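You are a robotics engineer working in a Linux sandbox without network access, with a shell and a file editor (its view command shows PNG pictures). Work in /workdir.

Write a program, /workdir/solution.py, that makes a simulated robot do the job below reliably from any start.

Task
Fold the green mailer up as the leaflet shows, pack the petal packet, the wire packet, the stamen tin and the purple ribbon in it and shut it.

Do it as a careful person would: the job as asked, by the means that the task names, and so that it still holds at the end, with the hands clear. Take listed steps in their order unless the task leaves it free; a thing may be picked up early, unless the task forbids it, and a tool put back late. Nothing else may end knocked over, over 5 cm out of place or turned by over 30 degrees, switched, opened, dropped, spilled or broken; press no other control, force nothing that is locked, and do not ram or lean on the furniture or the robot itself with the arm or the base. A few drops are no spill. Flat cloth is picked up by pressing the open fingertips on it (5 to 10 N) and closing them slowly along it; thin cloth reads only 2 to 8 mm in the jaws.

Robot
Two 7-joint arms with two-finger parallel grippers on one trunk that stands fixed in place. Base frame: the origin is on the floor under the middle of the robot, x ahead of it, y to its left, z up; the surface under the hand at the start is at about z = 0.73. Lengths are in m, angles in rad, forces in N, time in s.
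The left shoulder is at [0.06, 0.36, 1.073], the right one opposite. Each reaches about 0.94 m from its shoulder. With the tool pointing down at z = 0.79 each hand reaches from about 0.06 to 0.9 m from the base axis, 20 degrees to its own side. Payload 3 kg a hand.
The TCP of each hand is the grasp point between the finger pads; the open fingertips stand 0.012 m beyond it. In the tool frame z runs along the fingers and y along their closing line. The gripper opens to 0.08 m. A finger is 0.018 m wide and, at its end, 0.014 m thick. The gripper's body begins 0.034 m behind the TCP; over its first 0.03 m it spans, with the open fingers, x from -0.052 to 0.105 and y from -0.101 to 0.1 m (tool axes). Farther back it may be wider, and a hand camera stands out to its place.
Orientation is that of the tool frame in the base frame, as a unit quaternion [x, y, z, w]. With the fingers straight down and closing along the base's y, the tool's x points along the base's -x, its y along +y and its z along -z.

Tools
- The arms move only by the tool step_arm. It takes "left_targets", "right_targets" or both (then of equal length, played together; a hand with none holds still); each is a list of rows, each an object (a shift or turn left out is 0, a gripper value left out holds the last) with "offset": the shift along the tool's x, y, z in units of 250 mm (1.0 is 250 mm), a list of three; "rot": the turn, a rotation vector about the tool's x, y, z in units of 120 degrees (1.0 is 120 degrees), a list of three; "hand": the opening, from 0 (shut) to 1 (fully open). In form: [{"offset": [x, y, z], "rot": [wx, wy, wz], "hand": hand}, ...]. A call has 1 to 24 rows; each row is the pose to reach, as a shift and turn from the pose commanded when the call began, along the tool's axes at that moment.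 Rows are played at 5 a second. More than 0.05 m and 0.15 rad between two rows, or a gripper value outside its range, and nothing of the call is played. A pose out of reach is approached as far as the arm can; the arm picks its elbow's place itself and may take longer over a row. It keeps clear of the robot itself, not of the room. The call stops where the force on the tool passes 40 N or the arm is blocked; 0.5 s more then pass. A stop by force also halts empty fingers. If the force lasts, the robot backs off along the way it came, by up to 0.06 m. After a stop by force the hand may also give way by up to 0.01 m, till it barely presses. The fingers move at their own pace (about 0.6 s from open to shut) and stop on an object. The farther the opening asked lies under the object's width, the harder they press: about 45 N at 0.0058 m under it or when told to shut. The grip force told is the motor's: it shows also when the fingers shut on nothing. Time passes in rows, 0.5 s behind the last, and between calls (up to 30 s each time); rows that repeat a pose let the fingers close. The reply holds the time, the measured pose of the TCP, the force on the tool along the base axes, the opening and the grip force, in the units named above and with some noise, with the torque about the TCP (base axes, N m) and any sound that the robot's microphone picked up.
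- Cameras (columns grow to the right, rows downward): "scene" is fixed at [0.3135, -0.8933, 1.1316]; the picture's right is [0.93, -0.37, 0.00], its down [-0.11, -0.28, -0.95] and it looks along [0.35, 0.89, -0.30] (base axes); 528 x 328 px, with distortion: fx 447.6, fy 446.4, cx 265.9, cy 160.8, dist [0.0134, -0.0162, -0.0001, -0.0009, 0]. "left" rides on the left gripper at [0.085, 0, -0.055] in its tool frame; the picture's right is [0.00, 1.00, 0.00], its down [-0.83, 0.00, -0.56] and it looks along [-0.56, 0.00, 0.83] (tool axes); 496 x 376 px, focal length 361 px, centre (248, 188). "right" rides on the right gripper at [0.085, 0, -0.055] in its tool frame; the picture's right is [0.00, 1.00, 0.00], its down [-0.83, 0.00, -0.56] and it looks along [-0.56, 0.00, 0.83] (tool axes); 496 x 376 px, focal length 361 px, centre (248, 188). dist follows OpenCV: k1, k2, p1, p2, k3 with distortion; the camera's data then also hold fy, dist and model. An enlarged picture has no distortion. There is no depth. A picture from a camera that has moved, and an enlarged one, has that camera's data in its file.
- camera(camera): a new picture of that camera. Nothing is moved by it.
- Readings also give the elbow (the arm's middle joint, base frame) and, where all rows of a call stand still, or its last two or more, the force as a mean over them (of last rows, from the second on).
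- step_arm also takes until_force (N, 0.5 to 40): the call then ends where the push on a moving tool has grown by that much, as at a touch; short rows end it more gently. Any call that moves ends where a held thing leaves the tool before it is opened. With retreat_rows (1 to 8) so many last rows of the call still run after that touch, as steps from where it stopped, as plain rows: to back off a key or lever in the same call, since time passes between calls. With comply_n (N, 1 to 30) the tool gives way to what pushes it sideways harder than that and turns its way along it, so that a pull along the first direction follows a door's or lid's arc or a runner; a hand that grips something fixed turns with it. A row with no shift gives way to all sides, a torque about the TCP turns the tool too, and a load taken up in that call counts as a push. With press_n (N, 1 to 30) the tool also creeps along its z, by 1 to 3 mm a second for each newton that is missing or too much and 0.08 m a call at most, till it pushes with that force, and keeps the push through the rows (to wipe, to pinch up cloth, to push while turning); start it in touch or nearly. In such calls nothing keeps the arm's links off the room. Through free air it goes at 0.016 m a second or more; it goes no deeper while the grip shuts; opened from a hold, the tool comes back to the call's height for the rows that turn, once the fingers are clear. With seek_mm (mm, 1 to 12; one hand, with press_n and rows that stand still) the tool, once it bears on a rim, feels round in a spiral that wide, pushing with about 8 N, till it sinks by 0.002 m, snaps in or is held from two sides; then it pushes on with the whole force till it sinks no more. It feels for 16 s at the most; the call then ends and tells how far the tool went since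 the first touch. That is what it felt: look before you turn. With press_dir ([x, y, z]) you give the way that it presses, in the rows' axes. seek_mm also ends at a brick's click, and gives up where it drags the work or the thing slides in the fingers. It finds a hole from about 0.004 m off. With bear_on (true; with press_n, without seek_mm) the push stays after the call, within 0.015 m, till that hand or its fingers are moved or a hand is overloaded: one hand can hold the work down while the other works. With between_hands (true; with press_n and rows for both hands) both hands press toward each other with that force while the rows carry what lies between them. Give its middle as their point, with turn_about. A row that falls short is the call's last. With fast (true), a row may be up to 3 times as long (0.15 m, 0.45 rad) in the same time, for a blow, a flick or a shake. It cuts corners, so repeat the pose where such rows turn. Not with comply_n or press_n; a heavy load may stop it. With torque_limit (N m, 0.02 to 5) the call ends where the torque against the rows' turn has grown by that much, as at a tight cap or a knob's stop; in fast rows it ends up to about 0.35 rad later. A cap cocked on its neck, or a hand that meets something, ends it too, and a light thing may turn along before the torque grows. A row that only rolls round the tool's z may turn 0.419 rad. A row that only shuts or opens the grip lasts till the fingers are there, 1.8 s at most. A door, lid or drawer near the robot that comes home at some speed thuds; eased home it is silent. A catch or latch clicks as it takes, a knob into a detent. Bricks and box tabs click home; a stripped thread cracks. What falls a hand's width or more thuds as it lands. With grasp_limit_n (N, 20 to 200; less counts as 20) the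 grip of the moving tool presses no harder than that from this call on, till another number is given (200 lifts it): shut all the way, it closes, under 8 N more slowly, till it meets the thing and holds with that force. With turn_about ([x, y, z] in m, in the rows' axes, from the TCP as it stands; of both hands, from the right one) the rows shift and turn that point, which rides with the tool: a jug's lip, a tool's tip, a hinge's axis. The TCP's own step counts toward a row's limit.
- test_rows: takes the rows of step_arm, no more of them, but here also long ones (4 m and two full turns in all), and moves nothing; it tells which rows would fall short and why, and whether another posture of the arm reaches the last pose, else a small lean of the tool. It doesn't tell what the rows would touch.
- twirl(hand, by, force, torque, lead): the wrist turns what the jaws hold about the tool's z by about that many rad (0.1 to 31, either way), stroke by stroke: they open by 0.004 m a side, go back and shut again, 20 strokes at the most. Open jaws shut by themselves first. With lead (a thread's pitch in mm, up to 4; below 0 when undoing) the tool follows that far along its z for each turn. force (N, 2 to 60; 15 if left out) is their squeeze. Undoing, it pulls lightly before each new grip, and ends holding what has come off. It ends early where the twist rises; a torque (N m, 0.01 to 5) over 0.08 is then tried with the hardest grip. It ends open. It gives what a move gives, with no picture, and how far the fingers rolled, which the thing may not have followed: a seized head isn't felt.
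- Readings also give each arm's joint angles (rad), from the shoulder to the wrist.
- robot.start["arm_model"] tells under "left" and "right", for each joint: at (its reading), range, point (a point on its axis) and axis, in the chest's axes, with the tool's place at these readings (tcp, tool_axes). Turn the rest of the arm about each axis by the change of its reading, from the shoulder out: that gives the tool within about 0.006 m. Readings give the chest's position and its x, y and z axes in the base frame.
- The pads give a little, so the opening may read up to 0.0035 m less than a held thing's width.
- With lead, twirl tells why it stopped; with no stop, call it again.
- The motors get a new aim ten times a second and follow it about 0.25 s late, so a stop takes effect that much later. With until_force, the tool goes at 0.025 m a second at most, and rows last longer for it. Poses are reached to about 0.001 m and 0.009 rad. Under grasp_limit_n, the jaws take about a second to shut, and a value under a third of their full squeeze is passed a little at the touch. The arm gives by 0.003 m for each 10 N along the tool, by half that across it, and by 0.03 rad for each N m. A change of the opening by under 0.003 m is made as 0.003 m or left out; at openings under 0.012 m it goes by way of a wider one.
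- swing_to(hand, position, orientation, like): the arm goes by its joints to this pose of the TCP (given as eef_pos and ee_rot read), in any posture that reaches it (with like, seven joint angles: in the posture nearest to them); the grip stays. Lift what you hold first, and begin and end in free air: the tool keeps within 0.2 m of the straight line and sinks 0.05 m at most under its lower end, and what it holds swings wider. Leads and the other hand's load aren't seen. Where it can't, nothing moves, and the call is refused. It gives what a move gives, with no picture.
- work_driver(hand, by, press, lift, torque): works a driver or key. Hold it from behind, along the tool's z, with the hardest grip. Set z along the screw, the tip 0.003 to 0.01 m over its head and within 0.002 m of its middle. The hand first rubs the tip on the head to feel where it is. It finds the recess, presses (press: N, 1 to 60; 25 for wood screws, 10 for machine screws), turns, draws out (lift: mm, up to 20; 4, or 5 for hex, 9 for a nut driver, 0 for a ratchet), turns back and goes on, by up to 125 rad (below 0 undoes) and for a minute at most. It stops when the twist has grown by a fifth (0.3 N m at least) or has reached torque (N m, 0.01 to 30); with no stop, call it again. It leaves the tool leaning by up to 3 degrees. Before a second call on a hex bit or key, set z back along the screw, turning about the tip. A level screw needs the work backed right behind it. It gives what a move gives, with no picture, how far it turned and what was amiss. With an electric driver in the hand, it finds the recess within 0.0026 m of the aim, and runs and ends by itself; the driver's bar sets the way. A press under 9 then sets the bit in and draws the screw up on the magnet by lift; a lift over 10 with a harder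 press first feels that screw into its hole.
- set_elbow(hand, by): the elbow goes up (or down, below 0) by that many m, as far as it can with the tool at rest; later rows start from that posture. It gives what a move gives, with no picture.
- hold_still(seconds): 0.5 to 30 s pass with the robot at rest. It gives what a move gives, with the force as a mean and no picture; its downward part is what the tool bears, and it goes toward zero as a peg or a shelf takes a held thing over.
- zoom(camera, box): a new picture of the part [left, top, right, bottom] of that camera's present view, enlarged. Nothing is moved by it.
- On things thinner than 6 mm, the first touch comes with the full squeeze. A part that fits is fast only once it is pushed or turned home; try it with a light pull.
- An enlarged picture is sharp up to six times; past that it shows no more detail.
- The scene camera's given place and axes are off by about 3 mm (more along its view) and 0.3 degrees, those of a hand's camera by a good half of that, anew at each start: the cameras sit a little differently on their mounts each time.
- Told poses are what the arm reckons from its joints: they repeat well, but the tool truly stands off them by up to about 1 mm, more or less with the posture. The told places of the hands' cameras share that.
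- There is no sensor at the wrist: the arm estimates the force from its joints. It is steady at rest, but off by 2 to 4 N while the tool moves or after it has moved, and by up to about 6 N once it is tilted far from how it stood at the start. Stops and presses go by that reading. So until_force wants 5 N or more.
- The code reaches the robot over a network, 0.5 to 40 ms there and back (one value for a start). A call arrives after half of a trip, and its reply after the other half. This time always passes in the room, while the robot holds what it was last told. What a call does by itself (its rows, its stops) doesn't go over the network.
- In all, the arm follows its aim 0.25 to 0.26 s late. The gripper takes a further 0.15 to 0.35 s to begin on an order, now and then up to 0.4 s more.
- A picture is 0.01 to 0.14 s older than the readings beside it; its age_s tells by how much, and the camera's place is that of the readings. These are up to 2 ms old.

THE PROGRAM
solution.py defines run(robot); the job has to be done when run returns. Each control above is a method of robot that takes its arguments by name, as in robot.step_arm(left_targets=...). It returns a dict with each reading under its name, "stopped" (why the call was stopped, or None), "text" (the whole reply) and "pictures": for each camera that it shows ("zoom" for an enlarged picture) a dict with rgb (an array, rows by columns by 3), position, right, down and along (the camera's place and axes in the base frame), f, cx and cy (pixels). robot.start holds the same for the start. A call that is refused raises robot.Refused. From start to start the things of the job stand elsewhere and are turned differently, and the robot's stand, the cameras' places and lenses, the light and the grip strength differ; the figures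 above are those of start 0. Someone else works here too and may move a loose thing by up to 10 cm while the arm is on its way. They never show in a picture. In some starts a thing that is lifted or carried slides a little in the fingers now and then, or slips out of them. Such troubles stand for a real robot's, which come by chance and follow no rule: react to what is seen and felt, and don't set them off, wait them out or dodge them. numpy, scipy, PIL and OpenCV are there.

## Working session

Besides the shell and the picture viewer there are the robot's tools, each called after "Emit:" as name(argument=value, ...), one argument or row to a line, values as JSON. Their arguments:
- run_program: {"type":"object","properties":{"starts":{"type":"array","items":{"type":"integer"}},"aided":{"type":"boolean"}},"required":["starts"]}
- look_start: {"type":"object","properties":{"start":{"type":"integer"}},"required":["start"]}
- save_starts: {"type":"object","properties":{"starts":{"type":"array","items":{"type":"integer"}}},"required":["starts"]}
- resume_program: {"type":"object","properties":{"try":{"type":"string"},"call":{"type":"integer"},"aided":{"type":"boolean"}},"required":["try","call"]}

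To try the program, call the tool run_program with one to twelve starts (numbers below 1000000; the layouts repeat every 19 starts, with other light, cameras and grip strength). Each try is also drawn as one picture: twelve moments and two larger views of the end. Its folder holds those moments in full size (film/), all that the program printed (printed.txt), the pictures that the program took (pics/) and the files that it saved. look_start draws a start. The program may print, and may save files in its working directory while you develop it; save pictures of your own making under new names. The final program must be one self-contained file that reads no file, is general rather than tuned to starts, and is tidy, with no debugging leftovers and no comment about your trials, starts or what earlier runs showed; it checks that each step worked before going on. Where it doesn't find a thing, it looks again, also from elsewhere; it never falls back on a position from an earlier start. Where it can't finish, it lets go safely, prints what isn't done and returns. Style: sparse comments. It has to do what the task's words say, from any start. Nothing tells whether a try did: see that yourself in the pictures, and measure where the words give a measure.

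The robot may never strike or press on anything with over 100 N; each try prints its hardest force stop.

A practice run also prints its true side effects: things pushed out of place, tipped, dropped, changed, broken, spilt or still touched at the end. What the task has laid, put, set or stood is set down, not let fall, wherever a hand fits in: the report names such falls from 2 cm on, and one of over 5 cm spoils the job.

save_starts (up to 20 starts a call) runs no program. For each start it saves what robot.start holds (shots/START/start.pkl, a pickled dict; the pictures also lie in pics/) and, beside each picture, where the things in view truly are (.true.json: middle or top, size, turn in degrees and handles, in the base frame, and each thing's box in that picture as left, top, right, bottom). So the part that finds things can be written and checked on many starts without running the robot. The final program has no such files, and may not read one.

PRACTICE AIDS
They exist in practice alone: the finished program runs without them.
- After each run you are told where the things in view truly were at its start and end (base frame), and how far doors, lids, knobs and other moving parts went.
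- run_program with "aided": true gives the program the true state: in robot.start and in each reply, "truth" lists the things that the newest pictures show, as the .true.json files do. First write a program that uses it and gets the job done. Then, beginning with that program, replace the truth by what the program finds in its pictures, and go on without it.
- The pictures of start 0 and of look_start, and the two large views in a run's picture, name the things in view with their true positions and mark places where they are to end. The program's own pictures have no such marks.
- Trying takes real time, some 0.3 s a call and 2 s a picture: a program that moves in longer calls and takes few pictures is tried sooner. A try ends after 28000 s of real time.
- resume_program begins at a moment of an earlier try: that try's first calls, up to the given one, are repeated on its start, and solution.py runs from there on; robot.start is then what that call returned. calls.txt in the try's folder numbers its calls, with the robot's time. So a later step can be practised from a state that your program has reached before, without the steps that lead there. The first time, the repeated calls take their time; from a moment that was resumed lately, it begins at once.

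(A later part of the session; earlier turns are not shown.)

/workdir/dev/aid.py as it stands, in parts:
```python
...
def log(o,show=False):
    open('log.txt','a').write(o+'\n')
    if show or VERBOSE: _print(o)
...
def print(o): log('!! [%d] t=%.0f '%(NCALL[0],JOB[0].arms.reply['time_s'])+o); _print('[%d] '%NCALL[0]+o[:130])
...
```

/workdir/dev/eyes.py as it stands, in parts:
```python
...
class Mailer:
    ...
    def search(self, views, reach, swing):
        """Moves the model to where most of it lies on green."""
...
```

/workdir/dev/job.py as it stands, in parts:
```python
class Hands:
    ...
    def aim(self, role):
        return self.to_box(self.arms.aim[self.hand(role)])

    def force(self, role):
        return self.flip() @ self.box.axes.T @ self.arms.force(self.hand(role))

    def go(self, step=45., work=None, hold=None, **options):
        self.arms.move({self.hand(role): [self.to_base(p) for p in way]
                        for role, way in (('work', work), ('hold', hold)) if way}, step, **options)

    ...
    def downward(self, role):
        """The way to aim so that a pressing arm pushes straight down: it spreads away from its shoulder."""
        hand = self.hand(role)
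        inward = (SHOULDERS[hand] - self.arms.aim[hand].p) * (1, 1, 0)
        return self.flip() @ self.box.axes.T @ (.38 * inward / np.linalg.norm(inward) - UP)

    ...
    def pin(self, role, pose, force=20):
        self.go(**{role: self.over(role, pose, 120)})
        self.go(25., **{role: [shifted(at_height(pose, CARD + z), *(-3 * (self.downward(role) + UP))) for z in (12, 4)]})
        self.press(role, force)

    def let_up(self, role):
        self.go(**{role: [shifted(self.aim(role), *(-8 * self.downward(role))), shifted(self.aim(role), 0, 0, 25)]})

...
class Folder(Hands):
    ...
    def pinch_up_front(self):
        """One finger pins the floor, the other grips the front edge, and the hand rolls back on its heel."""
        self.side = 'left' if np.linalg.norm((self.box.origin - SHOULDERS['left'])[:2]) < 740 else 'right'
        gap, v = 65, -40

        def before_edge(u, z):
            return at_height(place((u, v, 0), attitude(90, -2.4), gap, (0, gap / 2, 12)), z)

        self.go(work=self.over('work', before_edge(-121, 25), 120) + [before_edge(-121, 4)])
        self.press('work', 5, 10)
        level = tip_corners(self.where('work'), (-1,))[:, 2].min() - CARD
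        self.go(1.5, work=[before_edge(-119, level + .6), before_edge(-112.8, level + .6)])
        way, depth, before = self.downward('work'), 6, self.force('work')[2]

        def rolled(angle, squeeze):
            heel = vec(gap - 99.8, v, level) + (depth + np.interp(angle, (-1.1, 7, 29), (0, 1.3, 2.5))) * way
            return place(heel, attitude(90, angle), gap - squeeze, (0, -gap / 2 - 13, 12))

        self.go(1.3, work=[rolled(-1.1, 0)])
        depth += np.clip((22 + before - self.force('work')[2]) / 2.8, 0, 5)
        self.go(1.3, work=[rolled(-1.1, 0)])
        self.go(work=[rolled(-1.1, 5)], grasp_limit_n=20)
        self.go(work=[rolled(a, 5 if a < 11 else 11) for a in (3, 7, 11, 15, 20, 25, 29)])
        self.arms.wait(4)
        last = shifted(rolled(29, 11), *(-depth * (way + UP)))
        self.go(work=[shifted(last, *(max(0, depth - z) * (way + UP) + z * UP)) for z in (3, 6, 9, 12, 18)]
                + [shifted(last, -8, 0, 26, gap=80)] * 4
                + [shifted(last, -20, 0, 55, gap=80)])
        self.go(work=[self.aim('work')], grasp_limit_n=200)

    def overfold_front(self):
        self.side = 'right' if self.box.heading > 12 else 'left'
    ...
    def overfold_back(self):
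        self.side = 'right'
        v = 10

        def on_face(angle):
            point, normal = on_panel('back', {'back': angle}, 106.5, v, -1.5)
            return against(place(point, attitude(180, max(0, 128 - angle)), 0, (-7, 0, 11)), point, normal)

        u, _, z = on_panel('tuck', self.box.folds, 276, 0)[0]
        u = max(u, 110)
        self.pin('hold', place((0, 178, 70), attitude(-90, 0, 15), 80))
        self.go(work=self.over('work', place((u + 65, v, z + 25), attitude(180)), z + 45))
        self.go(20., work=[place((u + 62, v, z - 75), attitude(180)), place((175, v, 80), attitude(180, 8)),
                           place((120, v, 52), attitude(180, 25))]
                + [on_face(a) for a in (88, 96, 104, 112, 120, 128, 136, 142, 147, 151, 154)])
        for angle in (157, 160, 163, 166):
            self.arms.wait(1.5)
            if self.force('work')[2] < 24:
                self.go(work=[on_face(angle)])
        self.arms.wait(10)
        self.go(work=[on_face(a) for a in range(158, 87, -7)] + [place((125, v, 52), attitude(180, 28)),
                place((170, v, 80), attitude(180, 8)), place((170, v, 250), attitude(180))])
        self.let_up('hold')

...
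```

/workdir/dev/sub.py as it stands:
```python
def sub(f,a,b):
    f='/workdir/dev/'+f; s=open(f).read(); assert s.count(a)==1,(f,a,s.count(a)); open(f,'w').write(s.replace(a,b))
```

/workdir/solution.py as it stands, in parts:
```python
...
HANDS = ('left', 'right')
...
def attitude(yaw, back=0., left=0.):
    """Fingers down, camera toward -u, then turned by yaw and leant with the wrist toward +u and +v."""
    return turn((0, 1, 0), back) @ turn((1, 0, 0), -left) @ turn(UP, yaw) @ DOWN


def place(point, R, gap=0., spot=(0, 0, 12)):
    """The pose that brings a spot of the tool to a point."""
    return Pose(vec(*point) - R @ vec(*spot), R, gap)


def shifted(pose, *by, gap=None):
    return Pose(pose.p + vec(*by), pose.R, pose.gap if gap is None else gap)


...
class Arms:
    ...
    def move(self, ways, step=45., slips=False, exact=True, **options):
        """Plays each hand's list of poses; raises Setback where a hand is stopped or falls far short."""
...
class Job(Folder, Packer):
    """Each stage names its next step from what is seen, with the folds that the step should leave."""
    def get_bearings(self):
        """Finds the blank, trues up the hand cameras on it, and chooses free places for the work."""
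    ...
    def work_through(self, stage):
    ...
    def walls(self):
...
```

```bash
cd /workdir; cat > dev/pinchstat.py <<'E'
import re,glob,sys,numpy as np
for d in sorted(f for g in sys.argv[1:] for f in glob.glob('runs/%s*/log.txt'%g)):
    t=open(d).read(); parts=t.split('\n== '); look=re.findall(r'LOOK \d+ \d+/\d+ \((-?\d+),(-?\d+),(-?[\d.]+)\)',parts[0])[-1]; x,y,h=map(float,look)
    out=[]
    for p in parts[1:]:
        if 'lift the front' not in p.split('\n')[0]: break
        L=[l for l in p.split('\n') if 'pinch_up_front' in l]
        hand=re.search(r' ([LR])\[',L[0])[1]
        offs=[float(re.search(r'off\((-?[\d.]+)',l)[1]) for l in L]
        w=re.search(r'w([\d.]+)/(\d+)N',L[4]) if len(L)>4 else None
        fz=re.search(r'\[(-?\d+),(-?\d+),(-?\d+)\]',L[3])
        fr=re.search(r'LOOK.* front=(-?\d+)',p); st=re.search(r'stopped in row (\d+)',p)
        out.append('%s push%.1f F%s w%s slid%.0f %s->%s'%(hand,offs[1]-offs[0],fz[3],w and w[1]+'/'+w[2],offs[-1]-offs[min(3,len(offs)-1)],'STOP'+st[1] if st else '',fr and fr[1]))
    s=np.array([60,360 if out[0][0]=='L' else -360]); r=np.array([x,y])-s
    print(d[5:16],'r%.0f rel%.0f'%(np.linalg.norm(r),np.degrees(np.arctan2(r[1],r[0]))-h),' | '.join(out))
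E
python3 dev/pinchstat.py 079 080 081 083
```

```text
079_start23 r676 rel-34 L push1.7 F22 w63.5/9 slid0 ->18
079_start25 r617 rel-70 L push1.3 F20 w62.8/11 slid5 STOP5->-0 | L push0.8 F24 w62.4/12 slid1 ->8 | L push1.0 F19 w62.6/10 slid3 ->21
079_start30 r531 rel46 R push3.7 F24 w62.1/9 slid1 ->15
079_start35 r725 rel-53 L push2.1 F20 w64.5/10 slid7 STOP6->3 | L push2.2 F18 w64.0/8 slid10 STOP7->10 | R push2.3 F21 w63.8/7 slid4 ->25
080_start20 r717 rel-66 L push2.2 F18 w62.7/11 slid0 ->10 | L push1.2 F19 w61.6/7 slid4 ->23
080_start23 r676 rel-34 L push1.1 F21 w63.9/9 slid-1 ->10 | L push0.6 F21 w63.9/8 slid4 ->24
080_start25 r617 rel-70 L push1.1 F18 w61.1/5 slid-1 ->-0 | L push0.8 F20 w63.0/13 slid6 STOP4->-0 | L push1.7 F22 w63.0/12 slid0 ->15
080_start27 r701 rel-35 L push0.6 F18 w61.4/3 slid-0 ->-2 | L push0.3 F19 w63.0/8 slid1 ->13
080_start30 r531 rel46 R push2.9 F24 w62.1/10 slid4 STOP5->-1 | R push2.9 F22 w62.6/11 slid2 ->15
080_start35 r725 rel-53 L push1.7 F18 w64.5/9 slid2 ->16
081_start19 r697 rel-52 L push1.4 F22 w62.0/9 slid2 ->14
081_start21 r653 rel-24 L push1.1 F20 w61.8/8 slid3 STOP4->14
081_start22 r535 rel22 R push2.0 F23 w63.6/10 slid1 ->14
081_start24 r604 rel-40 L push0.2 F23 w61.2/3 slid-1 ->1 | L push0.4 F22 w63.2/8 slid-2 ->9 | L push0.0 F24 wNone slid2 STOP1->9 | L push1.3 F22 w63.6/10 slid4 ->23
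081_start26 r732 rel-34 L push3.0 F20 w62.7/9 slid4 STOP6->1 | R push2.2 F23 wNone slid3 STOP1->2 | R push2.5 F24 w63.3/12 slid3 ->17
081_start28 r499 rel7 R push1.7 F22 w62.9/11 slid1 ->15
081_start29 r714 rel-87 L push1.2 F17 w62.8/7 slid-1 ->-0 | L push1.3 F17 w63.2/7 slid-0 ->-1 | L push2.0 F17 w63.2/8 slid-1 ->3 | L push1.2 F17 w63.6/8 slid9 STOP7->10 | L push1.5 F16 w63.2/8 slid4 ->22
081_start31 r712 rel-42 L push2.1 F20 w62.4/11 slid1 ->17
081_start32 r599 rel-53 L push1.1 F21 w63.0/11 slid2 ->15
081_start33 r654 rel-74 L push2.5 F20 w63.0/13 slid1 ->17
083_start32 r599 rel-53 L push1.0 F22 w63.6/11 slid1 ->15
083_start34 r729 rel-69 L push3.4 F19 w63.5/12 slid13 ->7 | L push2.8 F19 wNone slid4 STOP1->7 | L push1.6 F23 wNone slid3 STOP1->7 | R push2.0 F22 w63.7/11 slid7 ->11
083_start36 r698 rel-32 L push2.4 F20 w60.8/3 slid-0 ->-2 | L push1.2 F24 wNone slid3 STOP1->-1 | L push2.0 F22 w62.9/13 slid0 ->6 | L push1.8 F21 w61.4/6 slid6 STOP7->8 | L push0.3 F20 w61.1/6 slid4 ->22
083_start37 r706 rel-84 L push2.3 F20 w63.6/8 slid-1 ->-0 | L push3.1 F19 w63.1/8 slid11 STOP7->4 | L push2.1 F21 w63.4/9 slid11 STOP7->7 | L push0.9 F20 w64.0/11 slid9 STOP7->9 | L push1.6 F22 w63.1/8 slid9 ->10 | L push0.8 F20 w62.3/7 slid5 ->23
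083_start38 r698 rel-52 L push1.4 F19 w64.6/10 slid2 ->17
083_start39 r718 rel-66 L push1.9 F21 w62.7/12 slid-1 ->6 | L push1.9 F21 w62.5/11 slid1 ->21
```

```bash
cd /workdir; cp dev/job.py /tmp/job_before_pin.py; cat > /tmp/e.py <<'E'
exec(open('/workdir/dev/sub.py').read())
sub('job.py','''        way, depth, before = self.downward('work'), 6, self.force('work')[2]
''','''        self.pin('hold', place((0, 178, 70), attitude(-90, 0, 15), 80))
        way, depth, before = self.downward('work'), 6, self.force('work')[2]
''')
sub('job.py','''        self.go(work=[self.aim('work')], grasp_limit_n=200)
''','''        self.go(work=[self.aim('work')], grasp_limit_n=200)
        self.let_up('hold')
''')
E
python3 /tmp/e.py; dev/b; cat >> solution.py <<'E'
def run(robot):
    j=Job(robot); j.get_bearings()
    def stage():
        s=j.walls()
        return s if 'lift' in s[0] else None
    j.work_through(stage)
    j.arms.move({h:[shifted(j.arms.aim[h],-150,0,100)] for h in HANDS},exact=False)
E
```

```text
(no output)
```

Emit:
run_program(
  starts=[29,34,36,37,24,25,26],
  aided=true,
)

```text
start 29: the program ran to its end; ended at 129 s after 89 calls; force stops 0; side effects: none; picture: runs/084_start29/film.png
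truly, at the start (base frame, m): green mailer middle [0.482, -0.216, 0.731], turned -56.0 degrees; petal packet middle [0.577, 0.074, 0.745], turned 171.0 degrees; green mailer inside top [0.485, -0.214, 0.733], turned -56.0 degrees; wire packet middle [0.59, 0.158, 0.744], turned 171.0 degrees; stamen tin middle [0.716, 0.052, 0.745], turned 81.0 degrees; purple ribbon middle [0.729, 0.136, 0.745], turned -99.0 degrees; green mailer back wall middle [0.553, -0.168, 0.731], turned to -0.0 degrees (shut 90.0, open 0.0); green mailer right back ear middle [0.617, -0.267, 0.731], turned to 0.0 degrees (shut 90.0, open 0.0); green mailer right outer wall middle [0.551, -0.32, 0.731], turned to -0.0 degrees (shut 90.0, open 0.0); green mailer right wall top middle [0.569, -0.347, 0.731], turned to 0.0 degrees (shut 90.0, open 0.0); green mailer right lid wing middle [0.682, -0.209, 0.731], turned to 0.0 degrees (shut 90.0, open 0.0); green mailer lid middle [0.623, -0.122, 0.731], turned to -0.0 degrees (shut 90.0, open 0.0); green mailer right inner wall middle [0.587, -0.373, 0.731], turned to 0.0 degrees (shut 90.0, open 0.0); green mailer right front ear middle [0.477, -0.36, 0.731], turned to -0.0 degrees (shut 90.0, open 0.0); green mailer front wall middle [0.411, -0.263, 0.731], turned to 0.0 degrees (shut 90.0, open 0.0); green mailer left back ear middle [0.487, -0.072, 0.731], turned to 0.0 degrees (shut 90.0, open 0.0)
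truly, at the end (base frame, m): green mailer middle [0.485, -0.214, 0.732], turned -56.0 degrees; petal packet middle [0.577, 0.074, 0.745], turned 171.0 degrees; green mailer inside top [0.488, -0.212, 0.733], turned -56.0 degrees; wire packet middle [0.59, 0.158, 0.744], turned 171.0 degrees; stamen tin middle [0.716, 0.052, 0.745], turned 81.0 degrees; purple ribbon middle [0.729, 0.136, 0.745], turned -99.0 degrees; green mailer left inner wall middle [0.38, -0.056, 0.732], turned to -0.0 degrees (shut 90.0, open 0.0); green mailer left wall top middle [0.398, -0.083, 0.732], turned to -0.0 degrees (shut 90.0, open 0.0); green mailer right front ear middle [0.481, -0.357, 0.74], turned to 0.0 degrees (shut 90.0, open 0.0); green mailer left outer wall middle [0.416, -0.11, 0.732], turned to 0.0 degrees (shut 90.0, open 0.0); green mailer left back ear middle [0.49, -0.069, 0.732], turned to 0.0 degrees (shut 90.0, open 0.0); green mailer left front ear middle [0.351, -0.162, 0.74], turned to 0.0 degrees (shut 90.0, open 0.0); green mailer front wall middle [0.415, -0.26, 0.74], turned to 16.8 degrees (shut 90.0, open 0.0); green mailer left lid wing middle [0.568, -0.031, 0.732], turned to 0.0 degrees (shut 90.0, open 0.0)
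truly, parts that move: green mailer back wall turns from 90 (shut) to 0 (open) degrees: -0 at the start, -0 to -0 on the way, -0 at the end; green mailer right back ear turns from 90 (shut) to 0 (open) degrees: 0 at the start, 0 to 0 on the way, 0 at the end; green mailer right outer wall turns from 90 (shut) to 0 (open) degrees: -0 at the start, -0 to 0.1 on the way, 0 at the end; green mailer right wall top turns from 90 (shut) to 0 (open) degrees: 0 at the start, -0.5 to 0 on the way, -0.3 at the end; green mailer right lid wing turns from 90 (shut) to 0 (open) degrees: 0 at the start, 0 to 0 on the way, 0 at the end; green mailer lid turns from 90 (shut) to 0 (open) degrees: -0 at the start, -0 to -0 on the way, -0 at the end; green mailer right inner wall turns from 90 (shut) to 0 (open) degrees: 0 at the start, 0 to 0.5 on the way, 0.3 at the end; green mailer right front ear turns from 90 (shut) to 0 (open) degrees: -0 at the start, -0 to -0 on the way, 0 at the end

start 34: the program ran to its end; ended at 122 s after 87 calls; force stops 1, the hardest at 40 N; side effects: none; picture: runs/084_start34/film.png
truly, at the start (base frame, m): green mailer middle [0.496, -0.225, 0.731], turned -74.0 degrees; petal packet middle [0.674, 0.201, 0.745], turned -16.0 degrees; green mailer inside top [0.5, -0.224, 0.733], turned -74.0 degrees; wire packet middle [0.65, 0.119, 0.744], turned -16.0 degrees; stamen tin middle [0.539, 0.24, 0.745], turned -106.0 degrees; purple ribbon middle [0.516, 0.158, 0.745], turned 74.0 degrees; parts board middle [0.605, 0.179, 0.733], turned -106.0 degrees; green mailer right outer wall middle [0.53, -0.345, 0.731], turned to -0.0 degrees (shut 90.0, open 0.0); green mailer right back ear middle [0.609, -0.314, 0.731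], turned to 0.0 degrees (shut 90.0, open 0.0); green mailer back wall middle [0.578, -0.201, 0.731], turned to -0.0 degrees (shut 90.0, open 0.0); green mailer right wall top middle [0.539, -0.376, 0.731], turned to 0.0 degrees (shut 90.0, open 0.0); green mailer right inner wall middle [0.548, -0.406, 0.731], turned to 0.0 degrees (shut 90.0, open 0.0); green mailer right front ear middle [0.447, -0.361, 0.731], turned to -0.0 degrees (shut 90.0, open 0.0); green mailer front wall middle [0.414, -0.248, 0.731], turned to -0.0 degrees (shut 90.0, open 0.0); green mailer right lid wing middle [0.689, -0.279, 0.731], turned to 0.0 degrees (shut 90.0, open 0.0); green mailer lid middle [0.659, -0.178, 0.731], turned to -0.0 degrees (shut 90.0, open 0.0)
truly, at the end (base frame, m): green mailer middle [0.517, -0.224, 0.732], turned -77.0 degrees; petal packet middle [0.674, 0.201, 0.745], turned -16.0 degrees; green mailer inside top [0.521, -0.223, 0.733], turned -77.0 degrees; wire packet middle [0.65, 0.119, 0.744], turned -16.0 degrees; stamen tin middle [0.539, 0.24, 0.745], turned -106.0 degrees; purple ribbon middle [0.516, 0.158, 0.745], turned 74.0 degrees; green mailer left inner wall middle [0.475, -0.039, 0.732], turned to -0.0 degrees (shut 90.0, open 0.0); green mailer right front ear middle [0.461, -0.357, 0.738], turned to -0.0 degrees (shut 90.0, open 0.0); green mailer left wall top middle [0.482, -0.07, 0.732], turned to -0.1 degrees (shut 90.0, open 0.0); green mailer left front ear middle [0.409, -0.128, 0.738], turned to 0.0 degrees (shut 90.0, open 0.0); green mailer left outer wall middle [0.489, -0.102, 0.732], turned to 0.3 degrees (shut 90.0, open 0.0); green mailer right inner wall middle [0.558, -0.408, 0.732], turned to 0.4 degrees (shut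 90.0, open 0.0); green mailer right wall top middle [0.551, -0.377, 0.732], turned to -0.4 degrees (shut 90.0, open 0.0); green mailer right outer wall middle [0.544, -0.346, 0.732], turned to 0.0 degrees (shut 90.0, open 0.0); green mailer left back ear middle [0.573, -0.091, 0.732], turned to 0.0 degrees (shut 90.0, open 0.0)
truly, parts that move: green mailer right outer wall turns from 90 (shut) to 0 (open) degrees: -0 at the start, -0 to 0.1 on the way, 0 at the end; green mailer right back ear turns from 90 (shut) to 0 (open) degrees: 0 at the start, 0 to 0.2 on the way, 0.2 at the end; green mailer back wall turns from 90 (shut) to 0 (open) degrees: -0 at the start, -0 to -0 on the way, -0 at the end; green mailer right wall top turns from 90 (shut) to 0 (open) degrees: 0 at the start, -0.5 to 0 on the way, -0.4 at the end; green mailer right inner wall turns from 90 (shut) to 0 (open) degrees: 0 at the start, 0 to 0.6 on the way, 0.4 at the end; green mailer right front ear turns from 90 (shut) to 0 (open) degrees: -0 at the start, -0 to -0 on the way, -0 at the end; green mailer front wall turns from 90 (shut) to 0 (open) degrees: -0 at the start, -0 to 12.6 on the way, 12.6 at the end; green mailer right lid wing turns from 90 (shut) to 0 (open) degrees: 0 at the start, 0 to 0.1 on the way, 0.1 at the end
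[56] trying to lift the front wall: a hand was stopped: stopped in row 7 (left hand): the force on the tool passed its limit at 40 N (t

start 36: the program ran to its end; ended at 80 s after 60 calls; force stops 1, the hardest at 40 N; side effects: none; picture: runs/084_start36/film.png
truly, at the start (base frame, m): green mailer middle [0.511, -0.173, 0.731], turned -108.0 degrees; petal packet middle [0.616, 0.2, 0.745], turned 162.0 degrees; green mailer inside top [0.515, -0.174, 0.733], turned -108.0 degrees; wire packet middle [0.643, 0.28, 0.744], turned 162.0 degrees; stamen tin middle [0.749, 0.156, 0.745], turned 72.0 degrees; purple ribbon middle [0.775, 0.236, 0.745], turned -108.0 degrees; green mailer back wall middle [0.593, -0.199, 0.731], turned to -0.0 degrees (shut 90.0, open 0.0); green mailer left back ear middle [0.627, -0.087, 0.731], turned to 0.0 degrees (shut 90.0, open 0.0); green mailer lid middle [0.673, -0.224, 0.731], turned to -0.0 degrees (shut 90.0, open 0.0); green mailer left lid wing middle [0.706, -0.124, 0.731], turned to 0.0 degrees (shut 90.0, open 0.0); green mailer left outer wall middle [0.549, -0.054, 0.731], turned to -0.0 degrees (shut 90.0, open 0.0); parts board middle [0.685, 0.219, 0.733], turned 72.0 degrees; green mailer left wall top middle [0.559, -0.023, 0.731], turned to 0.0 degrees (shut 90.0, open 0.0); green mailer right back ear middle [0.556, -0.31, 0.731], turned to 0.0 degrees (shut 90.0, open 0.0); green mailer tuck flap middle [0.749, -0.249, 0.731], turned to -0.0 degrees (shut 90.0, open 0.0); green mailer left inner wall middle [0.569, 0.007, 0.731], turned to 0.0 degrees (shut 90.0, open 0.0)
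truly, at the end (base frame, m): green mailer middle [0.519, -0.176, 0.732], turned -109.0 degrees; petal packet middle [0.616, 0.2, 0.745], turned 162.0 degrees; green mailer inside top [0.523, -0.178, 0.733], turned -109.0 degrees; wire packet middle [0.643, 0.28, 0.744], turned 162.0 degrees; stamen tin middle [0.749, 0.156, 0.745], turned 72.0 degrees; purple ribbon middle [0.775, 0.236, 0.745], turned -108.0 degrees; green mailer right inner wall middle [0.459, -0.356, 0.732], turned to 0.4 degrees (shut 90.0, open 0.0); green mailer left front ear middle [0.478, -0.039, 0.739], turned to 0.0 degrees (shut 90.0, open 0.0); green mailer right wall top middle [0.469, -0.326, 0.732], turned to -0.4 degrees (shut 90.0, open 0.0); green mailer right front ear middle [0.403, -0.261, 0.739], turned to 0.0 degrees (shut 90.0, open 0.0); green mailer right outer wall middle [0.479, -0.295, 0.732], turned to 0.0 degrees (shut 90.0, open 0.0); green mailer right back ear middle [0.562, -0.314, 0.732], turned to 0.0 degrees (shut 90.0, open 0.0); green mailer left inner wall middle [0.58, 0.003, 0.732], turned to -0.0 degrees (shut 90.0, open 0.0); green mailer left wall top middle [0.569, -0.027, 0.732], turned to -0.0 degrees (shut 90.0, open 0.0); green mailer left outer wall middle [0.559, -0.058, 0.732], turned to 0.1 degrees (shut 90.0, open 0.0)
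truly, parts that move: green mailer back wall turns from 90 (shut) to 0 (open) degrees: -0 at the start, -0 to -0 on the way, 0 at the end; green mailer left back ear turns from 90 (shut) to 0 (open) degrees: 0 at the start, 0 to 0 on the way, 0 at the end; green mailer lid turns from 90 (shut) to 0 (open) degrees: -0 at the start, -0 to -0 on the way, -0 at the end; green mailer left lid wing turns from 90 (shut) to 0 (open) degrees: 0 at the start, 0 to 0 on the way, 0 at the end; green mailer left outer wall turns from 90 (shut) to 0 (open) degrees: -0 at the start, -0 to 0.1 on the way, 0.1 at the end; green mailer left wall top turns from 90 (shut) to 0 (open) degrees: 0 at the start, 0 to 0 on the way, -0 at the end; green mailer right back ear turns from 90 (shut) to 0 (open) degrees: 0 at the start, 0 to 0 on the way, 0 at the end; green mailer tuck flap turns from 90 (shut) to 0 (open) degrees: -0 at the start, -0 to -0 on the way, -0 at the end
[31] trying to lift the front wall: a hand was stopped: stopped in row 1 (left hand): the force on the tool passed its limit at 40 N (t

start 37: the program ran to its end; ended at 94 s after 65 calls; force stops 0; side effects: none; picture: runs/084_start37/film.png
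truly, at the start (base frame, m): green mailer middle [0.428, -0.243, 0.731], turned -65.0 degrees; petal packet middle [0.606, 0.288, 0.745], turned 66.0 degrees; green mailer inside top [0.432, -0.241, 0.733], turned -65.0 degrees; wire packet middle [0.684, 0.253, 0.744], turned 66.0 degrees; stamen tin middle [0.549, 0.161, 0.745], turned -24.0 degrees; purple ribbon middle [0.626, 0.126, 0.745], turned 156.0 degrees; parts board middle [0.618, 0.217, 0.733], turned -24.0 degrees; green mailer right lid wing middle [0.627, -0.266, 0.731], turned to 0.0 degrees (shut 90.0, open 0.0); green mailer lid middle [0.581, -0.171, 0.731], turned to -0.0 degrees (shut 90.0, open 0.0); green mailer tuck flap middle [0.654, -0.136, 0.731], turned to -0.0 degrees (shut 90.0, open 0.0); green mailer back wall middle [0.505, -0.206, 0.731], turned to -0.0 degrees (shut 90.0, open 0.0); green mailer right back ear middle [0.554, -0.313, 0.731], turned to 0.0 degrees (shut 90.0, open 0.0); leaflet middle [0.879, -0.207, 0.863], turned -100.0 degrees; green mailer left lid wing middle [0.537, -0.075, 0.731], turned to 0.0 degrees (shut 90.0, open 0.0); green mailer right outer wall middle [0.481, -0.356, 0.731], turned to -0.0 degrees (shut 90.0, open 0.0); green mailer left back ear middle [0.454, -0.101, 0.731], turned to 0.0 degrees (shut 90.0, open 0.0)
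truly, at the end (base frame, m): green mailer middle [0.433, -0.24, 0.732], turned -65.0 degrees; petal packet middle [0.606, 0.288, 0.745], turned 66.0 degrees; green mailer inside top [0.437, -0.239, 0.733], turned -65.0 degrees; wire packet middle [0.684, 0.253, 0.744], turned 66.0 degrees; stamen tin middle [0.549, 0.161, 0.745], turned -24.0 degrees; purple ribbon middle [0.626, 0.126, 0.745], turned 156.0 degrees; green mailer left inner wall middle [0.355, -0.069, 0.732], turned to -0.0 degrees (shut 90.0, open 0.0); green mailer right front ear middle [0.407, -0.382, 0.74], turned to -0.0 degrees (shut 90.0, open 0.0); green mailer left wall top middle [0.368, -0.097, 0.732], turned to -0.0 degrees (shut 90.0, open 0.0); green mailer left outer wall middle [0.381, -0.127, 0.732], turned to 0.0 degrees (shut 90.0, open 0.0); green mailer left front ear middle [0.309, -0.168, 0.74], turned to 0.0 degrees (shut 90.0, open 0.0); green mailer left back ear middle [0.461, -0.099, 0.732], turned to 0.0 degrees (shut 90.0, open 0.0); green mailer front wall middle [0.357, -0.275, 0.74], turned to 18.0 degrees (shut 90.0, open 0.0); green mailer right inner wall middle [0.512, -0.412, 0.732], turned to 0.4 degrees (shut 90.0, open 0.0); green mailer right wall top middle [0.499, -0.384, 0.732], turned to -0.4 degrees (shut 90.0, open 0.0)
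truly, parts that move: green mailer right lid wing turns from 90 (shut) to 0 (open) degrees: 0 at the start, 0 to 0 on the way, 0 at the end; green mailer lid turns from 90 (shut) to 0 (open) degrees: -0 at the start, -0 to -0 on the way, -0 at the end; green mailer tuck flap turns from 90 (shut) to 0 (open) degrees: -0 at the start, -0 to -0 on the way, -0 at the end; green mailer back wall turns from 90 (shut) to 0 (open) degrees: -0 at the start, -0 to -0 on the way, -0 at the end; green mailer right back ear turns from 90 (shut) to 0 (open) degrees: 0 at the start, 0 to 0 on the way, -0 at the end; green mailer left lid wing turns from 90 (shut) to 0 (open) degrees: 0 at the start, 0 to 0 on the way, 0 at the end; green mailer right outer wall turns from 90 (shut) to 0 (open) degrees: -0 at the start, -0 to -0 on the way, 0 at the end; green mailer left back ear turns from 90 (shut) to 0 (open) degrees: 0 at the start, 0 to 0 on the way, 0 at the end

start 24: the program ran to its end; ended at 137 s after 98 calls; force stops 1, the hardest at 40 N; side effects: none; picture: runs/084_start24/film.png
truly, at the start (base frame, m): green mailer middle [0.388, -0.149, 0.731], turned -107.0 degrees; petal packet middle [0.581, 0.179, 0.745], turned -94.0 degrees; green mailer inside top [0.392, -0.15, 0.733], turned -107.0 degrees; wire packet middle [0.496, 0.185, 0.744], turned -94.0 degrees; stamen tin middle [0.59, 0.319, 0.745], turned 176.0 degrees; purple ribbon middle [0.505, 0.324, 0.745], turned -4.0 degrees; green mailer left back ear middle [0.503, -0.062, 0.731], turned to 0.0 degrees (shut 90.0, open 0.0); green mailer left outer wall middle [0.425, -0.029, 0.731], turned to -0.0 degrees (shut 90.0, open 0.0); green mailer left wall top middle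 [0.435, 0.002, 0.731], turned to 0.0 degrees (shut 90.0, open 0.0); green mailer left inner wall middle [0.444, 0.032, 0.731], turned to 0.0 degrees (shut 90.0, open 0.0); green mailer left lid wing middle [0.582, -0.098, 0.731], turned to 0.0 degrees (shut 90.0, open 0.0); green mailer back wall middle [0.47, -0.174, 0.731], turned to -0.0 degrees (shut 90.0, open 0.0); green mailer lid middle [0.55, -0.199, 0.731], turned to -0.0 degrees (shut 90.0, open 0.0); green mailer left front ear middle [0.343, -0.012, 0.731], turned to -0.0 degrees (shut 90.0, open 0.0); parts board middle [0.545, 0.241, 0.733], turned 176.0 degrees; green mailer front wall middle [0.307, -0.123, 0.731], turned to 0.0 degrees (shut 90.0, open 0.0)
truly, at the end (base frame, m): green mailer middle [0.393, -0.153, 0.732], turned -108.0 degrees; petal packet middle [0.581, 0.179, 0.745], turned -94.0 degrees; green mailer inside top [0.397, -0.154, 0.733], turned -108.0 degrees; wire packet middle [0.496, 0.185, 0.744], turned -94.0 degrees; stamen tin middle [0.59, 0.319, 0.745], turned 176.0 degrees; purple ribbon middle [0.505, 0.324, 0.745], turned -4.0 degrees; green mailer right inner wall middle [0.335, -0.333, 0.731], turned to 0.5 degrees (shut 90.0, open 0.0); green mailer left front ear middle [0.35, -0.015, 0.74], turned to 0.0 degrees (shut 90.0, open 0.0); green mailer right wall top middle [0.345, -0.302, 0.732], turned to -0.5 degrees (shut 90.0, open 0.0); green mailer right front ear middle [0.278, -0.239, 0.74], turned to 0.0 degrees (shut 90.0, open 0.0); green mailer right outer wall middle [0.354, -0.272, 0.732], turned to 0.0 degrees (shut 90.0, open 0.0); green mailer left inner wall middle [0.451, 0.027, 0.732], turned to -0.0 degrees (shut 90.0, open 0.0); green mailer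 left wall top middle [0.441, -0.003, 0.732], turned to -0.0 degrees (shut 90.0, open 0.0); green mailer right back ear middle [0.437, -0.29, 0.732], turned to 0.0 degrees (shut 90.0, open 0.0); green mailer left outer wall middle [0.431, -0.034, 0.732], turned to 0.1 degrees (shut 90.0, open 0.0); green mailer front wall middle [0.313, -0.127, 0.74], turned to 17.3 degrees (shut 90.0, open 0.0)
truly, parts that move: green mailer left back ear turns from 90 (shut) to 0 (open) degrees: 0 at the start, 0 to 0 on the way, 0 at the end; green mailer left outer wall turns from 90 (shut) to 0 (open) degrees: -0 at the start, -0 to 0.1 on the way, 0.1 at the end; green mailer left wall top turns from 90 (shut) to 0 (open) degrees: 0 at the start, 0 to 0 on the way, -0 at the end; green mailer left inner wall turns from 90 (shut) to 0 (open) degrees: 0 at the start, 0 to 0 on the way, -0 at the end; green mailer left lid wing turns from 90 (shut) to 0 (open) degrees: 0 at the start, 0 to 0 on the way, 0 at the end; green mailer back wall turns from 90 (shut) to 0 (open) degrees: -0 at the start, -0 to -0 on the way, -0 at the end; green mailer lid turns from 90 (shut) to 0 (open) degrees: -0 at the start, -0 to -0 on the way, 0 at the end; green mailer left front ear turns from 90 (shut) to 0 (open) degrees: -0 at the start, -0 to -0 on the way, 0 at the end
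[32] trying to lift the front wall: a hand was stopped: stopped in row 1 (left hand): the force on the tool passed its limit at 40 N (t

start 25: the program crashed; ended at 349 s after 268 calls; force stops 11, the hardest at 40 N; side effects: none; picture: runs/084_start25/film.png
truly, at the start (base frame, m): green mailer middle [0.364, -0.179, 0.731], turned -80.0 degrees; petal packet middle [0.659, 0.261, 0.745], turned -79.0 degrees; green mailer inside top [0.368, -0.178, 0.733], turned -80.0 degrees; wire packet middle [0.576, 0.244, 0.744], turned -79.0 degrees; stamen tin middle [0.631, 0.398, 0.745], turned -169.0 degrees; purple ribbon middle [0.548, 0.381, 0.745], turned 11.0 degrees; green mailer left lid wing middle [0.515, -0.046, 0.731], turned to 0.0 degrees (shut 90.0, open 0.0); green mailer left back ear middle [0.428, -0.049, 0.731], turned to 0.0 degrees (shut 90.0, open 0.0); green mailer lid middle [0.531, -0.151, 0.731], turned to -0.0 degrees (shut 90.0, open 0.0); green mailer back wall middle [0.449, -0.165, 0.731], turned to -0.0 degrees (shut 90.0, open 0.0); green mailer left outer wall middle [0.344, -0.055, 0.731], turned to -0.0 degrees (shut 90.0, open 0.0); green mailer left wall top middle [0.338, -0.024, 0.731], turned to 0.0 degrees (shut 90.0, open 0.0); green mailer tuck flap middle [0.611, -0.137, 0.731], turned to -0.0 degrees (shut 90.0, open 0.0); green mailer left inner wall middle [0.333, 0.008, 0.731], turned to 0.0 degrees (shut 90.0, open 0.0); parts board middle [0.608, 0.311, 0.733], turned -169.0 degrees; green mailer right lid wing middle [0.55, -0.255, 0.731], turned to 0.0 degrees (shut 90.0, open 0.0)
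truly, at the end (base frame, m): green mailer middle [0.412, -0.184, 0.732], turned -86.0 degrees; petal packet middle [0.659, 0.261, 0.745], turned -79.0 degrees; green mailer inside top [0.416, -0.184, 0.733], turned -86.0 degrees; wire packet middle [0.576, 0.244, 0.744], turned -79.0 degrees; stamen tin middle [0.631, 0.398, 0.745], turned -169.0 degrees; purple ribbon middle [0.548, 0.381, 0.745], turned 11.0 degrees; green mailer right inner wall middle [0.426, -0.372, 0.732], turned to 0.2 degrees (shut 90.0, open 0.0); green mailer left inner wall middle [0.398, 0.005, 0.732], turned to -0.0 degrees (shut 90.0, open 0.0); green mailer right wall top middle [0.423, -0.341, 0.732], turned to -0.2 degrees (shut 90.0, open 0.0); green mailer left wall top middle [0.401, -0.027, 0.732], turned to -0.0 degrees (shut 90.0, open 0.0); green mailer right outer wall middle [0.421, -0.309, 0.732], turned to 0.0 degrees (shut 90.0, open 0.0); green mailer left back ear middle [0.488, -0.061, 0.732], turned to 0.0 degrees (shut 90.0, open 0.0); green mailer left outer wall middle [0.403, -0.059, 0.732], turned to 0.2 degrees (shut 90.0, open 0.0); green mailer right back ear middle [0.504, -0.295, 0.732], turned to 0.0 degrees (shut 90.0, open 0.0); green mailer right front ear middle [0.337, -0.307, 0.735], turned to -0.0 degrees (shut 90.0, open 0.0); green mailer left lid wing middle [0.574, -0.066, 0.732], turned to 0.1 degrees (shut 90.0, open 0.0)
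truly, parts that move: green mailer left lid wing turns from 90 (shut) to 0 (open) degrees: 0 at the start, 0 to 0.1 on the way, 0.1 at the end; green mailer left back ear turns from 90 (shut) to 0 (open) degrees: 0 at the start, 0 to 0 on the way, 0 at the end; green mailer lid turns from 90 (shut) to 0 (open) degrees: -0 at the start, -0 to -0 on the way, -0 at the end; green mailer back wall turns from 90 (shut) to 0 (open) degrees: -0 at the start, -0 to -0 on the way, -0 at the end; green mailer left outer wall turns from 90 (shut) to 0 (open) degrees: -0 at the start, -0 to 0.3 on the way, 0.2 at the end; green mailer left wall top turns from 90 (shut) to 0 (open) degrees: 0 at the start, 0 to 0 on the way, -0 at the end; green mailer tuck flap turns from 90 (shut) to 0 (open) degrees: -0 at the start, -0 to -0 on the way, -0 at the end; green mailer left inner wall turns from 90 (shut) to 0 (open) degrees: 0 at the start, 0 to 0 on the way, -0 at the end
[33] trying to lift the front wall: a hand was stopped: stopped in row 1 (left hand): the force on the tool passed its limit at 40 N (t
[53] trying to lift the front wall: a hand was stopped: stopped in row 1 (left hand): the force on the tool passed its limit at 40 N (t
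[74] trying to lift the front wall: a hand was stopped: stopped in row 1 (left hand): the force on the tool passed its limit at 40 N (t
[95] trying to lift the front wall: a hand was stopped: stopped in row 1 (left hand): the force on the tool passed its limit at 40 N (t
[117] trying to lift the front wall: a hand was stopped: stopped in row 1 (left hand): the force on the tool passed its limit at 40 N (t
[137] trying to lift the front wall: a hand was stopped: stopped in row 1 (left hand): the force on the tool passed its limit at 40 N (t
[157] trying to lift the front wall: a hand was stopped: stopped in row 1 (left hand): the force on the tool passed its limit at 40 N (t
[177] trying to lift the front wall: a hand was stopped: stopped in row 1 (left hand): the force on the tool passed its limit at 40 N (t
[198] trying to lift the front wall: a hand was stopped: stopped in row 1 (left hand): the force on the tool passed its limit at 40 N (t
[219] trying to lift the front wall: a hand was stopped: stopped in row 1 (left hand): the force on the tool passed its limit at 40 N (t
[261] trying to lift the front wall: a hand was stopped: stopped in row 1 (left hand): the force on the tool passed its limit at 40 N (t
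Traceback (most recent call last):
  File "solution.py", line 1393, in run
    j.work_through(stage)
    ~~~~~~~~~~~~~~^^^^^^^
  File "solution.py", line 1148, in work_through
    raise Setback('could not ' + name)
<run_path>.Setback: could not lift the front wall

start 26: the program ran to its end; ended at 57 s after 41 calls; force stops 0; side effects: none; picture: runs/084_start26/film.png
truly, at the start (base frame, m): green mailer middle [0.493, -0.231, 0.731], turned -109.0 degrees; petal packet middle [0.599, 0.181, 0.745], turned 164.0 degrees; green mailer inside top [0.497, -0.232, 0.733], turned -109.0 degrees; wire packet middle [0.623, 0.262, 0.744], turned 164.0 degrees; stamen tin middle [0.734, 0.141, 0.745], turned 74.0 degrees; purple ribbon middle [0.757, 0.223, 0.745], turned -106.0 degrees; green mailer back wall middle [0.574, -0.259, 0.731], turned to -0.0 degrees (shut 90.0, open 0.0); green mailer right back ear middle [0.533, -0.369, 0.731], turned to 0.0 degrees (shut 90.0, open 0.0); green mailer lid middle [0.653, -0.287, 0.731], turned to -0.0 degrees (shut 90.0, open 0.0); green mailer right outer wall middle [0.452, -0.349, 0.731], turned to -0.0 degrees (shut 90.0, open 0.0); green mailer left back ear middle [0.612, -0.148, 0.731], turned to 0.0 degrees (shut 90.0, open 0.0); green mailer front wall middle [0.413, -0.202, 0.731], turned to 0.0 degrees (shut 90.0, open 0.0); green mailer right lid wing middle [0.619, -0.387, 0.731], turned to 0.0 degrees (shut 90.0, open 0.0); green mailer left outer wall middle [0.535, -0.113, 0.731], turned to -0.0 degrees (shut 90.0, open 0.0); green mailer right wall top middle [0.441, -0.379, 0.731], turned to 0.0 degrees (shut 90.0, open 0.0); green mailer left lid wing middle [0.689,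 -0.188, 0.731], turned to 0.0 degrees (shut 90.0, open 0.0)
truly, at the end (base frame, m): green mailer middle [0.496, -0.232, 0.732], turned -110.0 degrees; petal packet middle [0.599, 0.181, 0.745], turned 164.0 degrees; green mailer inside top [0.5, -0.234, 0.733], turned -110.0 degrees; wire packet middle [0.623, 0.262, 0.744], turned 164.0 degrees; stamen tin middle [0.734, 0.141, 0.745], turned 74.0 degrees; purple ribbon middle [0.757, 0.223, 0.745], turned -106.0 degrees; green mailer right inner wall middle [0.433, -0.411, 0.732], turned to 0.3 degrees (shut 90.0, open 0.0); green mailer right wall top middle [0.443, -0.381, 0.732], turned to -0.3 degrees (shut 90.0, open 0.0); green mailer left front ear middle [0.457, -0.094, 0.739], turned to 0.0 degrees (shut 90.0, open 0.0); green mailer right front ear middle [0.379, -0.315, 0.739], turned to 0.0 degrees (shut 90.0, open 0.0); green mailer right outer wall middle [0.454, -0.35, 0.732], turned to -0.0 degrees (shut 90.0, open 0.0); green mailer right back ear middle [0.536, -0.371, 0.732], turned to 0.0 degrees (shut 90.0, open 0.0); green mailer left inner wall middle [0.56, -0.054, 0.732], turned to -0.0 degrees (shut 90.0, open 0.0); green mailer left wall top middle [0.549, -0.084, 0.732], turned to -0.0 degrees (shut 90.0, open 0.0); green mailer left outer wall middle [0.538, -0.115, 0.732], turned to 0.0 degrees (shut 90.0, open 0.0); green mailer front wall middle [0.417, -0.204, 0.739], turned to 15.4 degrees (shut 90.0, open 0.0)
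truly, parts that move: green mailer back wall turns from 90 (shut) to 0 (open) degrees: -0 at the start, -0 to -0 on the way, -0 at the end; green mailer right back ear turns from 90 (shut) to 0 (open) degrees: 0 at the start, 0 to 0 on the way, 0 at the end; green mailer lid turns from 90 (shut) to 0 (open) degrees: -0 at the start, -0 to -0 on the way, -0 at the end; green mailer right outer wall turns from 90 (shut) to 0 (open) degrees: -0 at the start, -0 to -0 on the way, -0 at the end; green mailer left back ear turns from 90 (shut) to 0 (open) degrees: 0 at the start, 0 to 0 on the way, 0 at the end; green mailer front wall turns from 90 (shut) to 0 (open) degrees: 0 at the start, 0 to 35 on the way, 15.4 at the end; green mailer right lid wing turns from 90 (shut) to 0 (open) degrees: 0 at the start, 0 to 0 on the way, -0 at the end; green mailer left outer wall turns from 90 (shut) to 0 (open) degrees: -0 at the start, -0 to -0 on the way, 0 at the end
```

```bash
cd /workdir; python3 dev/pinchstat.py 084
```

```text
084_start24 r604 rel-40 L push0.1 F20 wNone slid3 STOP1->0 | L push0.9 F22 w62.9/7 slid-0 ->4 | L push0.1 F19 w62.9/7 slid0 ->20Traceback (most recent call last):
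  File "/workdir/dev/pinchstat.py", line 8, in <module>
    hand=re.search(r' ([LR])\[',L[0])[1]
                                ~^^^
IndexError: list index out of range
```

```bash
cd /workdir; for s in 25; do grep -v "^    q\|swung\|back_off\|^!!\|SIGHT" runs/084_start$s/log.txt | sed -E 's/ t=[0-9]+//; s/pinch_up_front/p/' | cut -c1-250 | sed -n 3,36p; done; sed -n '31,34p' runs/084_start25/calls.txt | cut -c1-600; sed -i 's/    hand=re.search/    if len(L)<4: out.append("?"); continue\n        hand=re.search/; s/        hand=re.search(r. (\[LR\])/        hand=re.search(r'"'"' ([LR])/' dev/pinchstat.py; sed -n 6,11p dev/pinchstat.py
```

```text
== [19] lift the front wall
[20]   p L[-1,2,-1] off(0.4,-1.5,-0.1) 
[21]   press L[-1,2,-2] off(0.4,-1.5,-0.1) 
[22]   press L[-1,2,-1]e(-0.7,0.2,1.4|0.2) off(0.4,-1.5,-0.1) 
[23]   press L[-1,2,-1]e(-1.3,0.1,0.9|0.3) off(0.2,-1.5,-0.1) 
[24]   press L[-1,1,2]e(-1.0,-0.3,2.3|0.4) off(0.2,-1.5,-0.1) 
[25]   press L[-1,2,5] off(0.2,-1.5,-0.1) 
[26]   p L[0,2,-2] off(1.8,-1.8,-0.2) 
[27]   pin L[0,2,-1]e(-1.4,0.2,1.1|0.2) R[1,-1,1] off(1.9,-1.9,-0.2) 
    twisted right[-0.0, 0.3, 0.1, 2.7, 1.1, 0.3, -2.8]
[28]   pin L[-1,3,-1] R[0,-1,1] off(1.9,-1.9,-0.2) 
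    twisted right[-0.1, 0.3, 0.1, 2.7, 1.1, 0.2, -2.8]
[29]   press L[-1,3,-1]e(-1.1,0.3,1.1|0.2) R[2,1,12] off(1.9,-1.9,-0.2) 
    twisted right[-0.1, 0.3, 0.1, 2.7, 1.1, 0.2, -2.8]
[30]   press L[-1,3,-1]e(-1.1,0.4,1.1|0.2) R[6,-1,21] off(1.9,-1.9,-0.2) 
[31]   p L[-3,3,15] R[6,-1,20] off(1.9,-1.9,-0.2) 
[32]   p L[-4,3,20] R[7,-1,20] off(1.9,-1.9,-0.2) 
    > 33 stopped in row 1 (left hand): the force on the tool passed its limit at 40 N (the readings are from after the stop); the commanded pose is now the measured one
[33]   p L[0,1,1] R[1,-2,2] off(4.0,-2.3,-0.4) 
    twisted right[-0.1, 0.3, 0.1, 2.7, 1.1, 0.2, -2.7]
[40] LOOK 11 501/511 (369,-177,8.9) front=-1 err(-0.3,1.7,0.2) 
== [40] lift the front wall
[41]   p L[0,2,0]e(-1.1,-0.0,-1.6|0.1) off(0.3,-1.6,-0.1) 
[42]   press L[0,1,0] off(0.3,-1.6,-0.1) 
[43]   press L[-1,0,0] off(0.3,-1.5,-0.2) 
[44]   press L[-1,0,3] off(0.3,-1.5,-0.2) 
[45]   press L[0,1,5] off(0.3,-1.5,-0.2) 
[46]   p L[-14,2,1]w66.1/5N off(1.4,-2.2,-0.2) 
[47]   pin L[-15,2,2]w66.4/6N R[1,0,1] off(1.7,-2.3,-0.3) 
    twisted right[-0.0, 0.3, 0.1, 2.7, 1.1, 0.3, -2.7]
[48]   pin L[-15,1,1]w66.4/6N R[0,0,1] off(1.7,-2.4,-0.3) 
    twisted right[-0.0, 0.3, 0.1, 2.7, 1.1, 0.2, -2.8]
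[49]   press L[-14,2,1]w66.4/6N R[4,2,16] off(1.7,-2.4,-0.3) 
    twisted right[-0.0, 0.3, 0.1, 2.7, 1.1, 0.2, -2.8]
31 39.4 s step_arm
32 40.3 s step_arm
33 41.3 s step_arm
34 42.6 s step_arm
        if 'lift the front' not in p.split('\n')[0]: break
        L=[l for l in p.split('\n') if 'pinch_up_front' in l]
        if len(L)<4: out.append("?"); continue
        hand=re.search(r' ([LR])\[',L[0])[1]
        offs=[float(re.search(r'off\((-?[\d.]+)',l)[1]) for l in L]
        w=re.search(r'w([\d.]+)/(\d+)N',L[4]) if len(L)>4 else None
```

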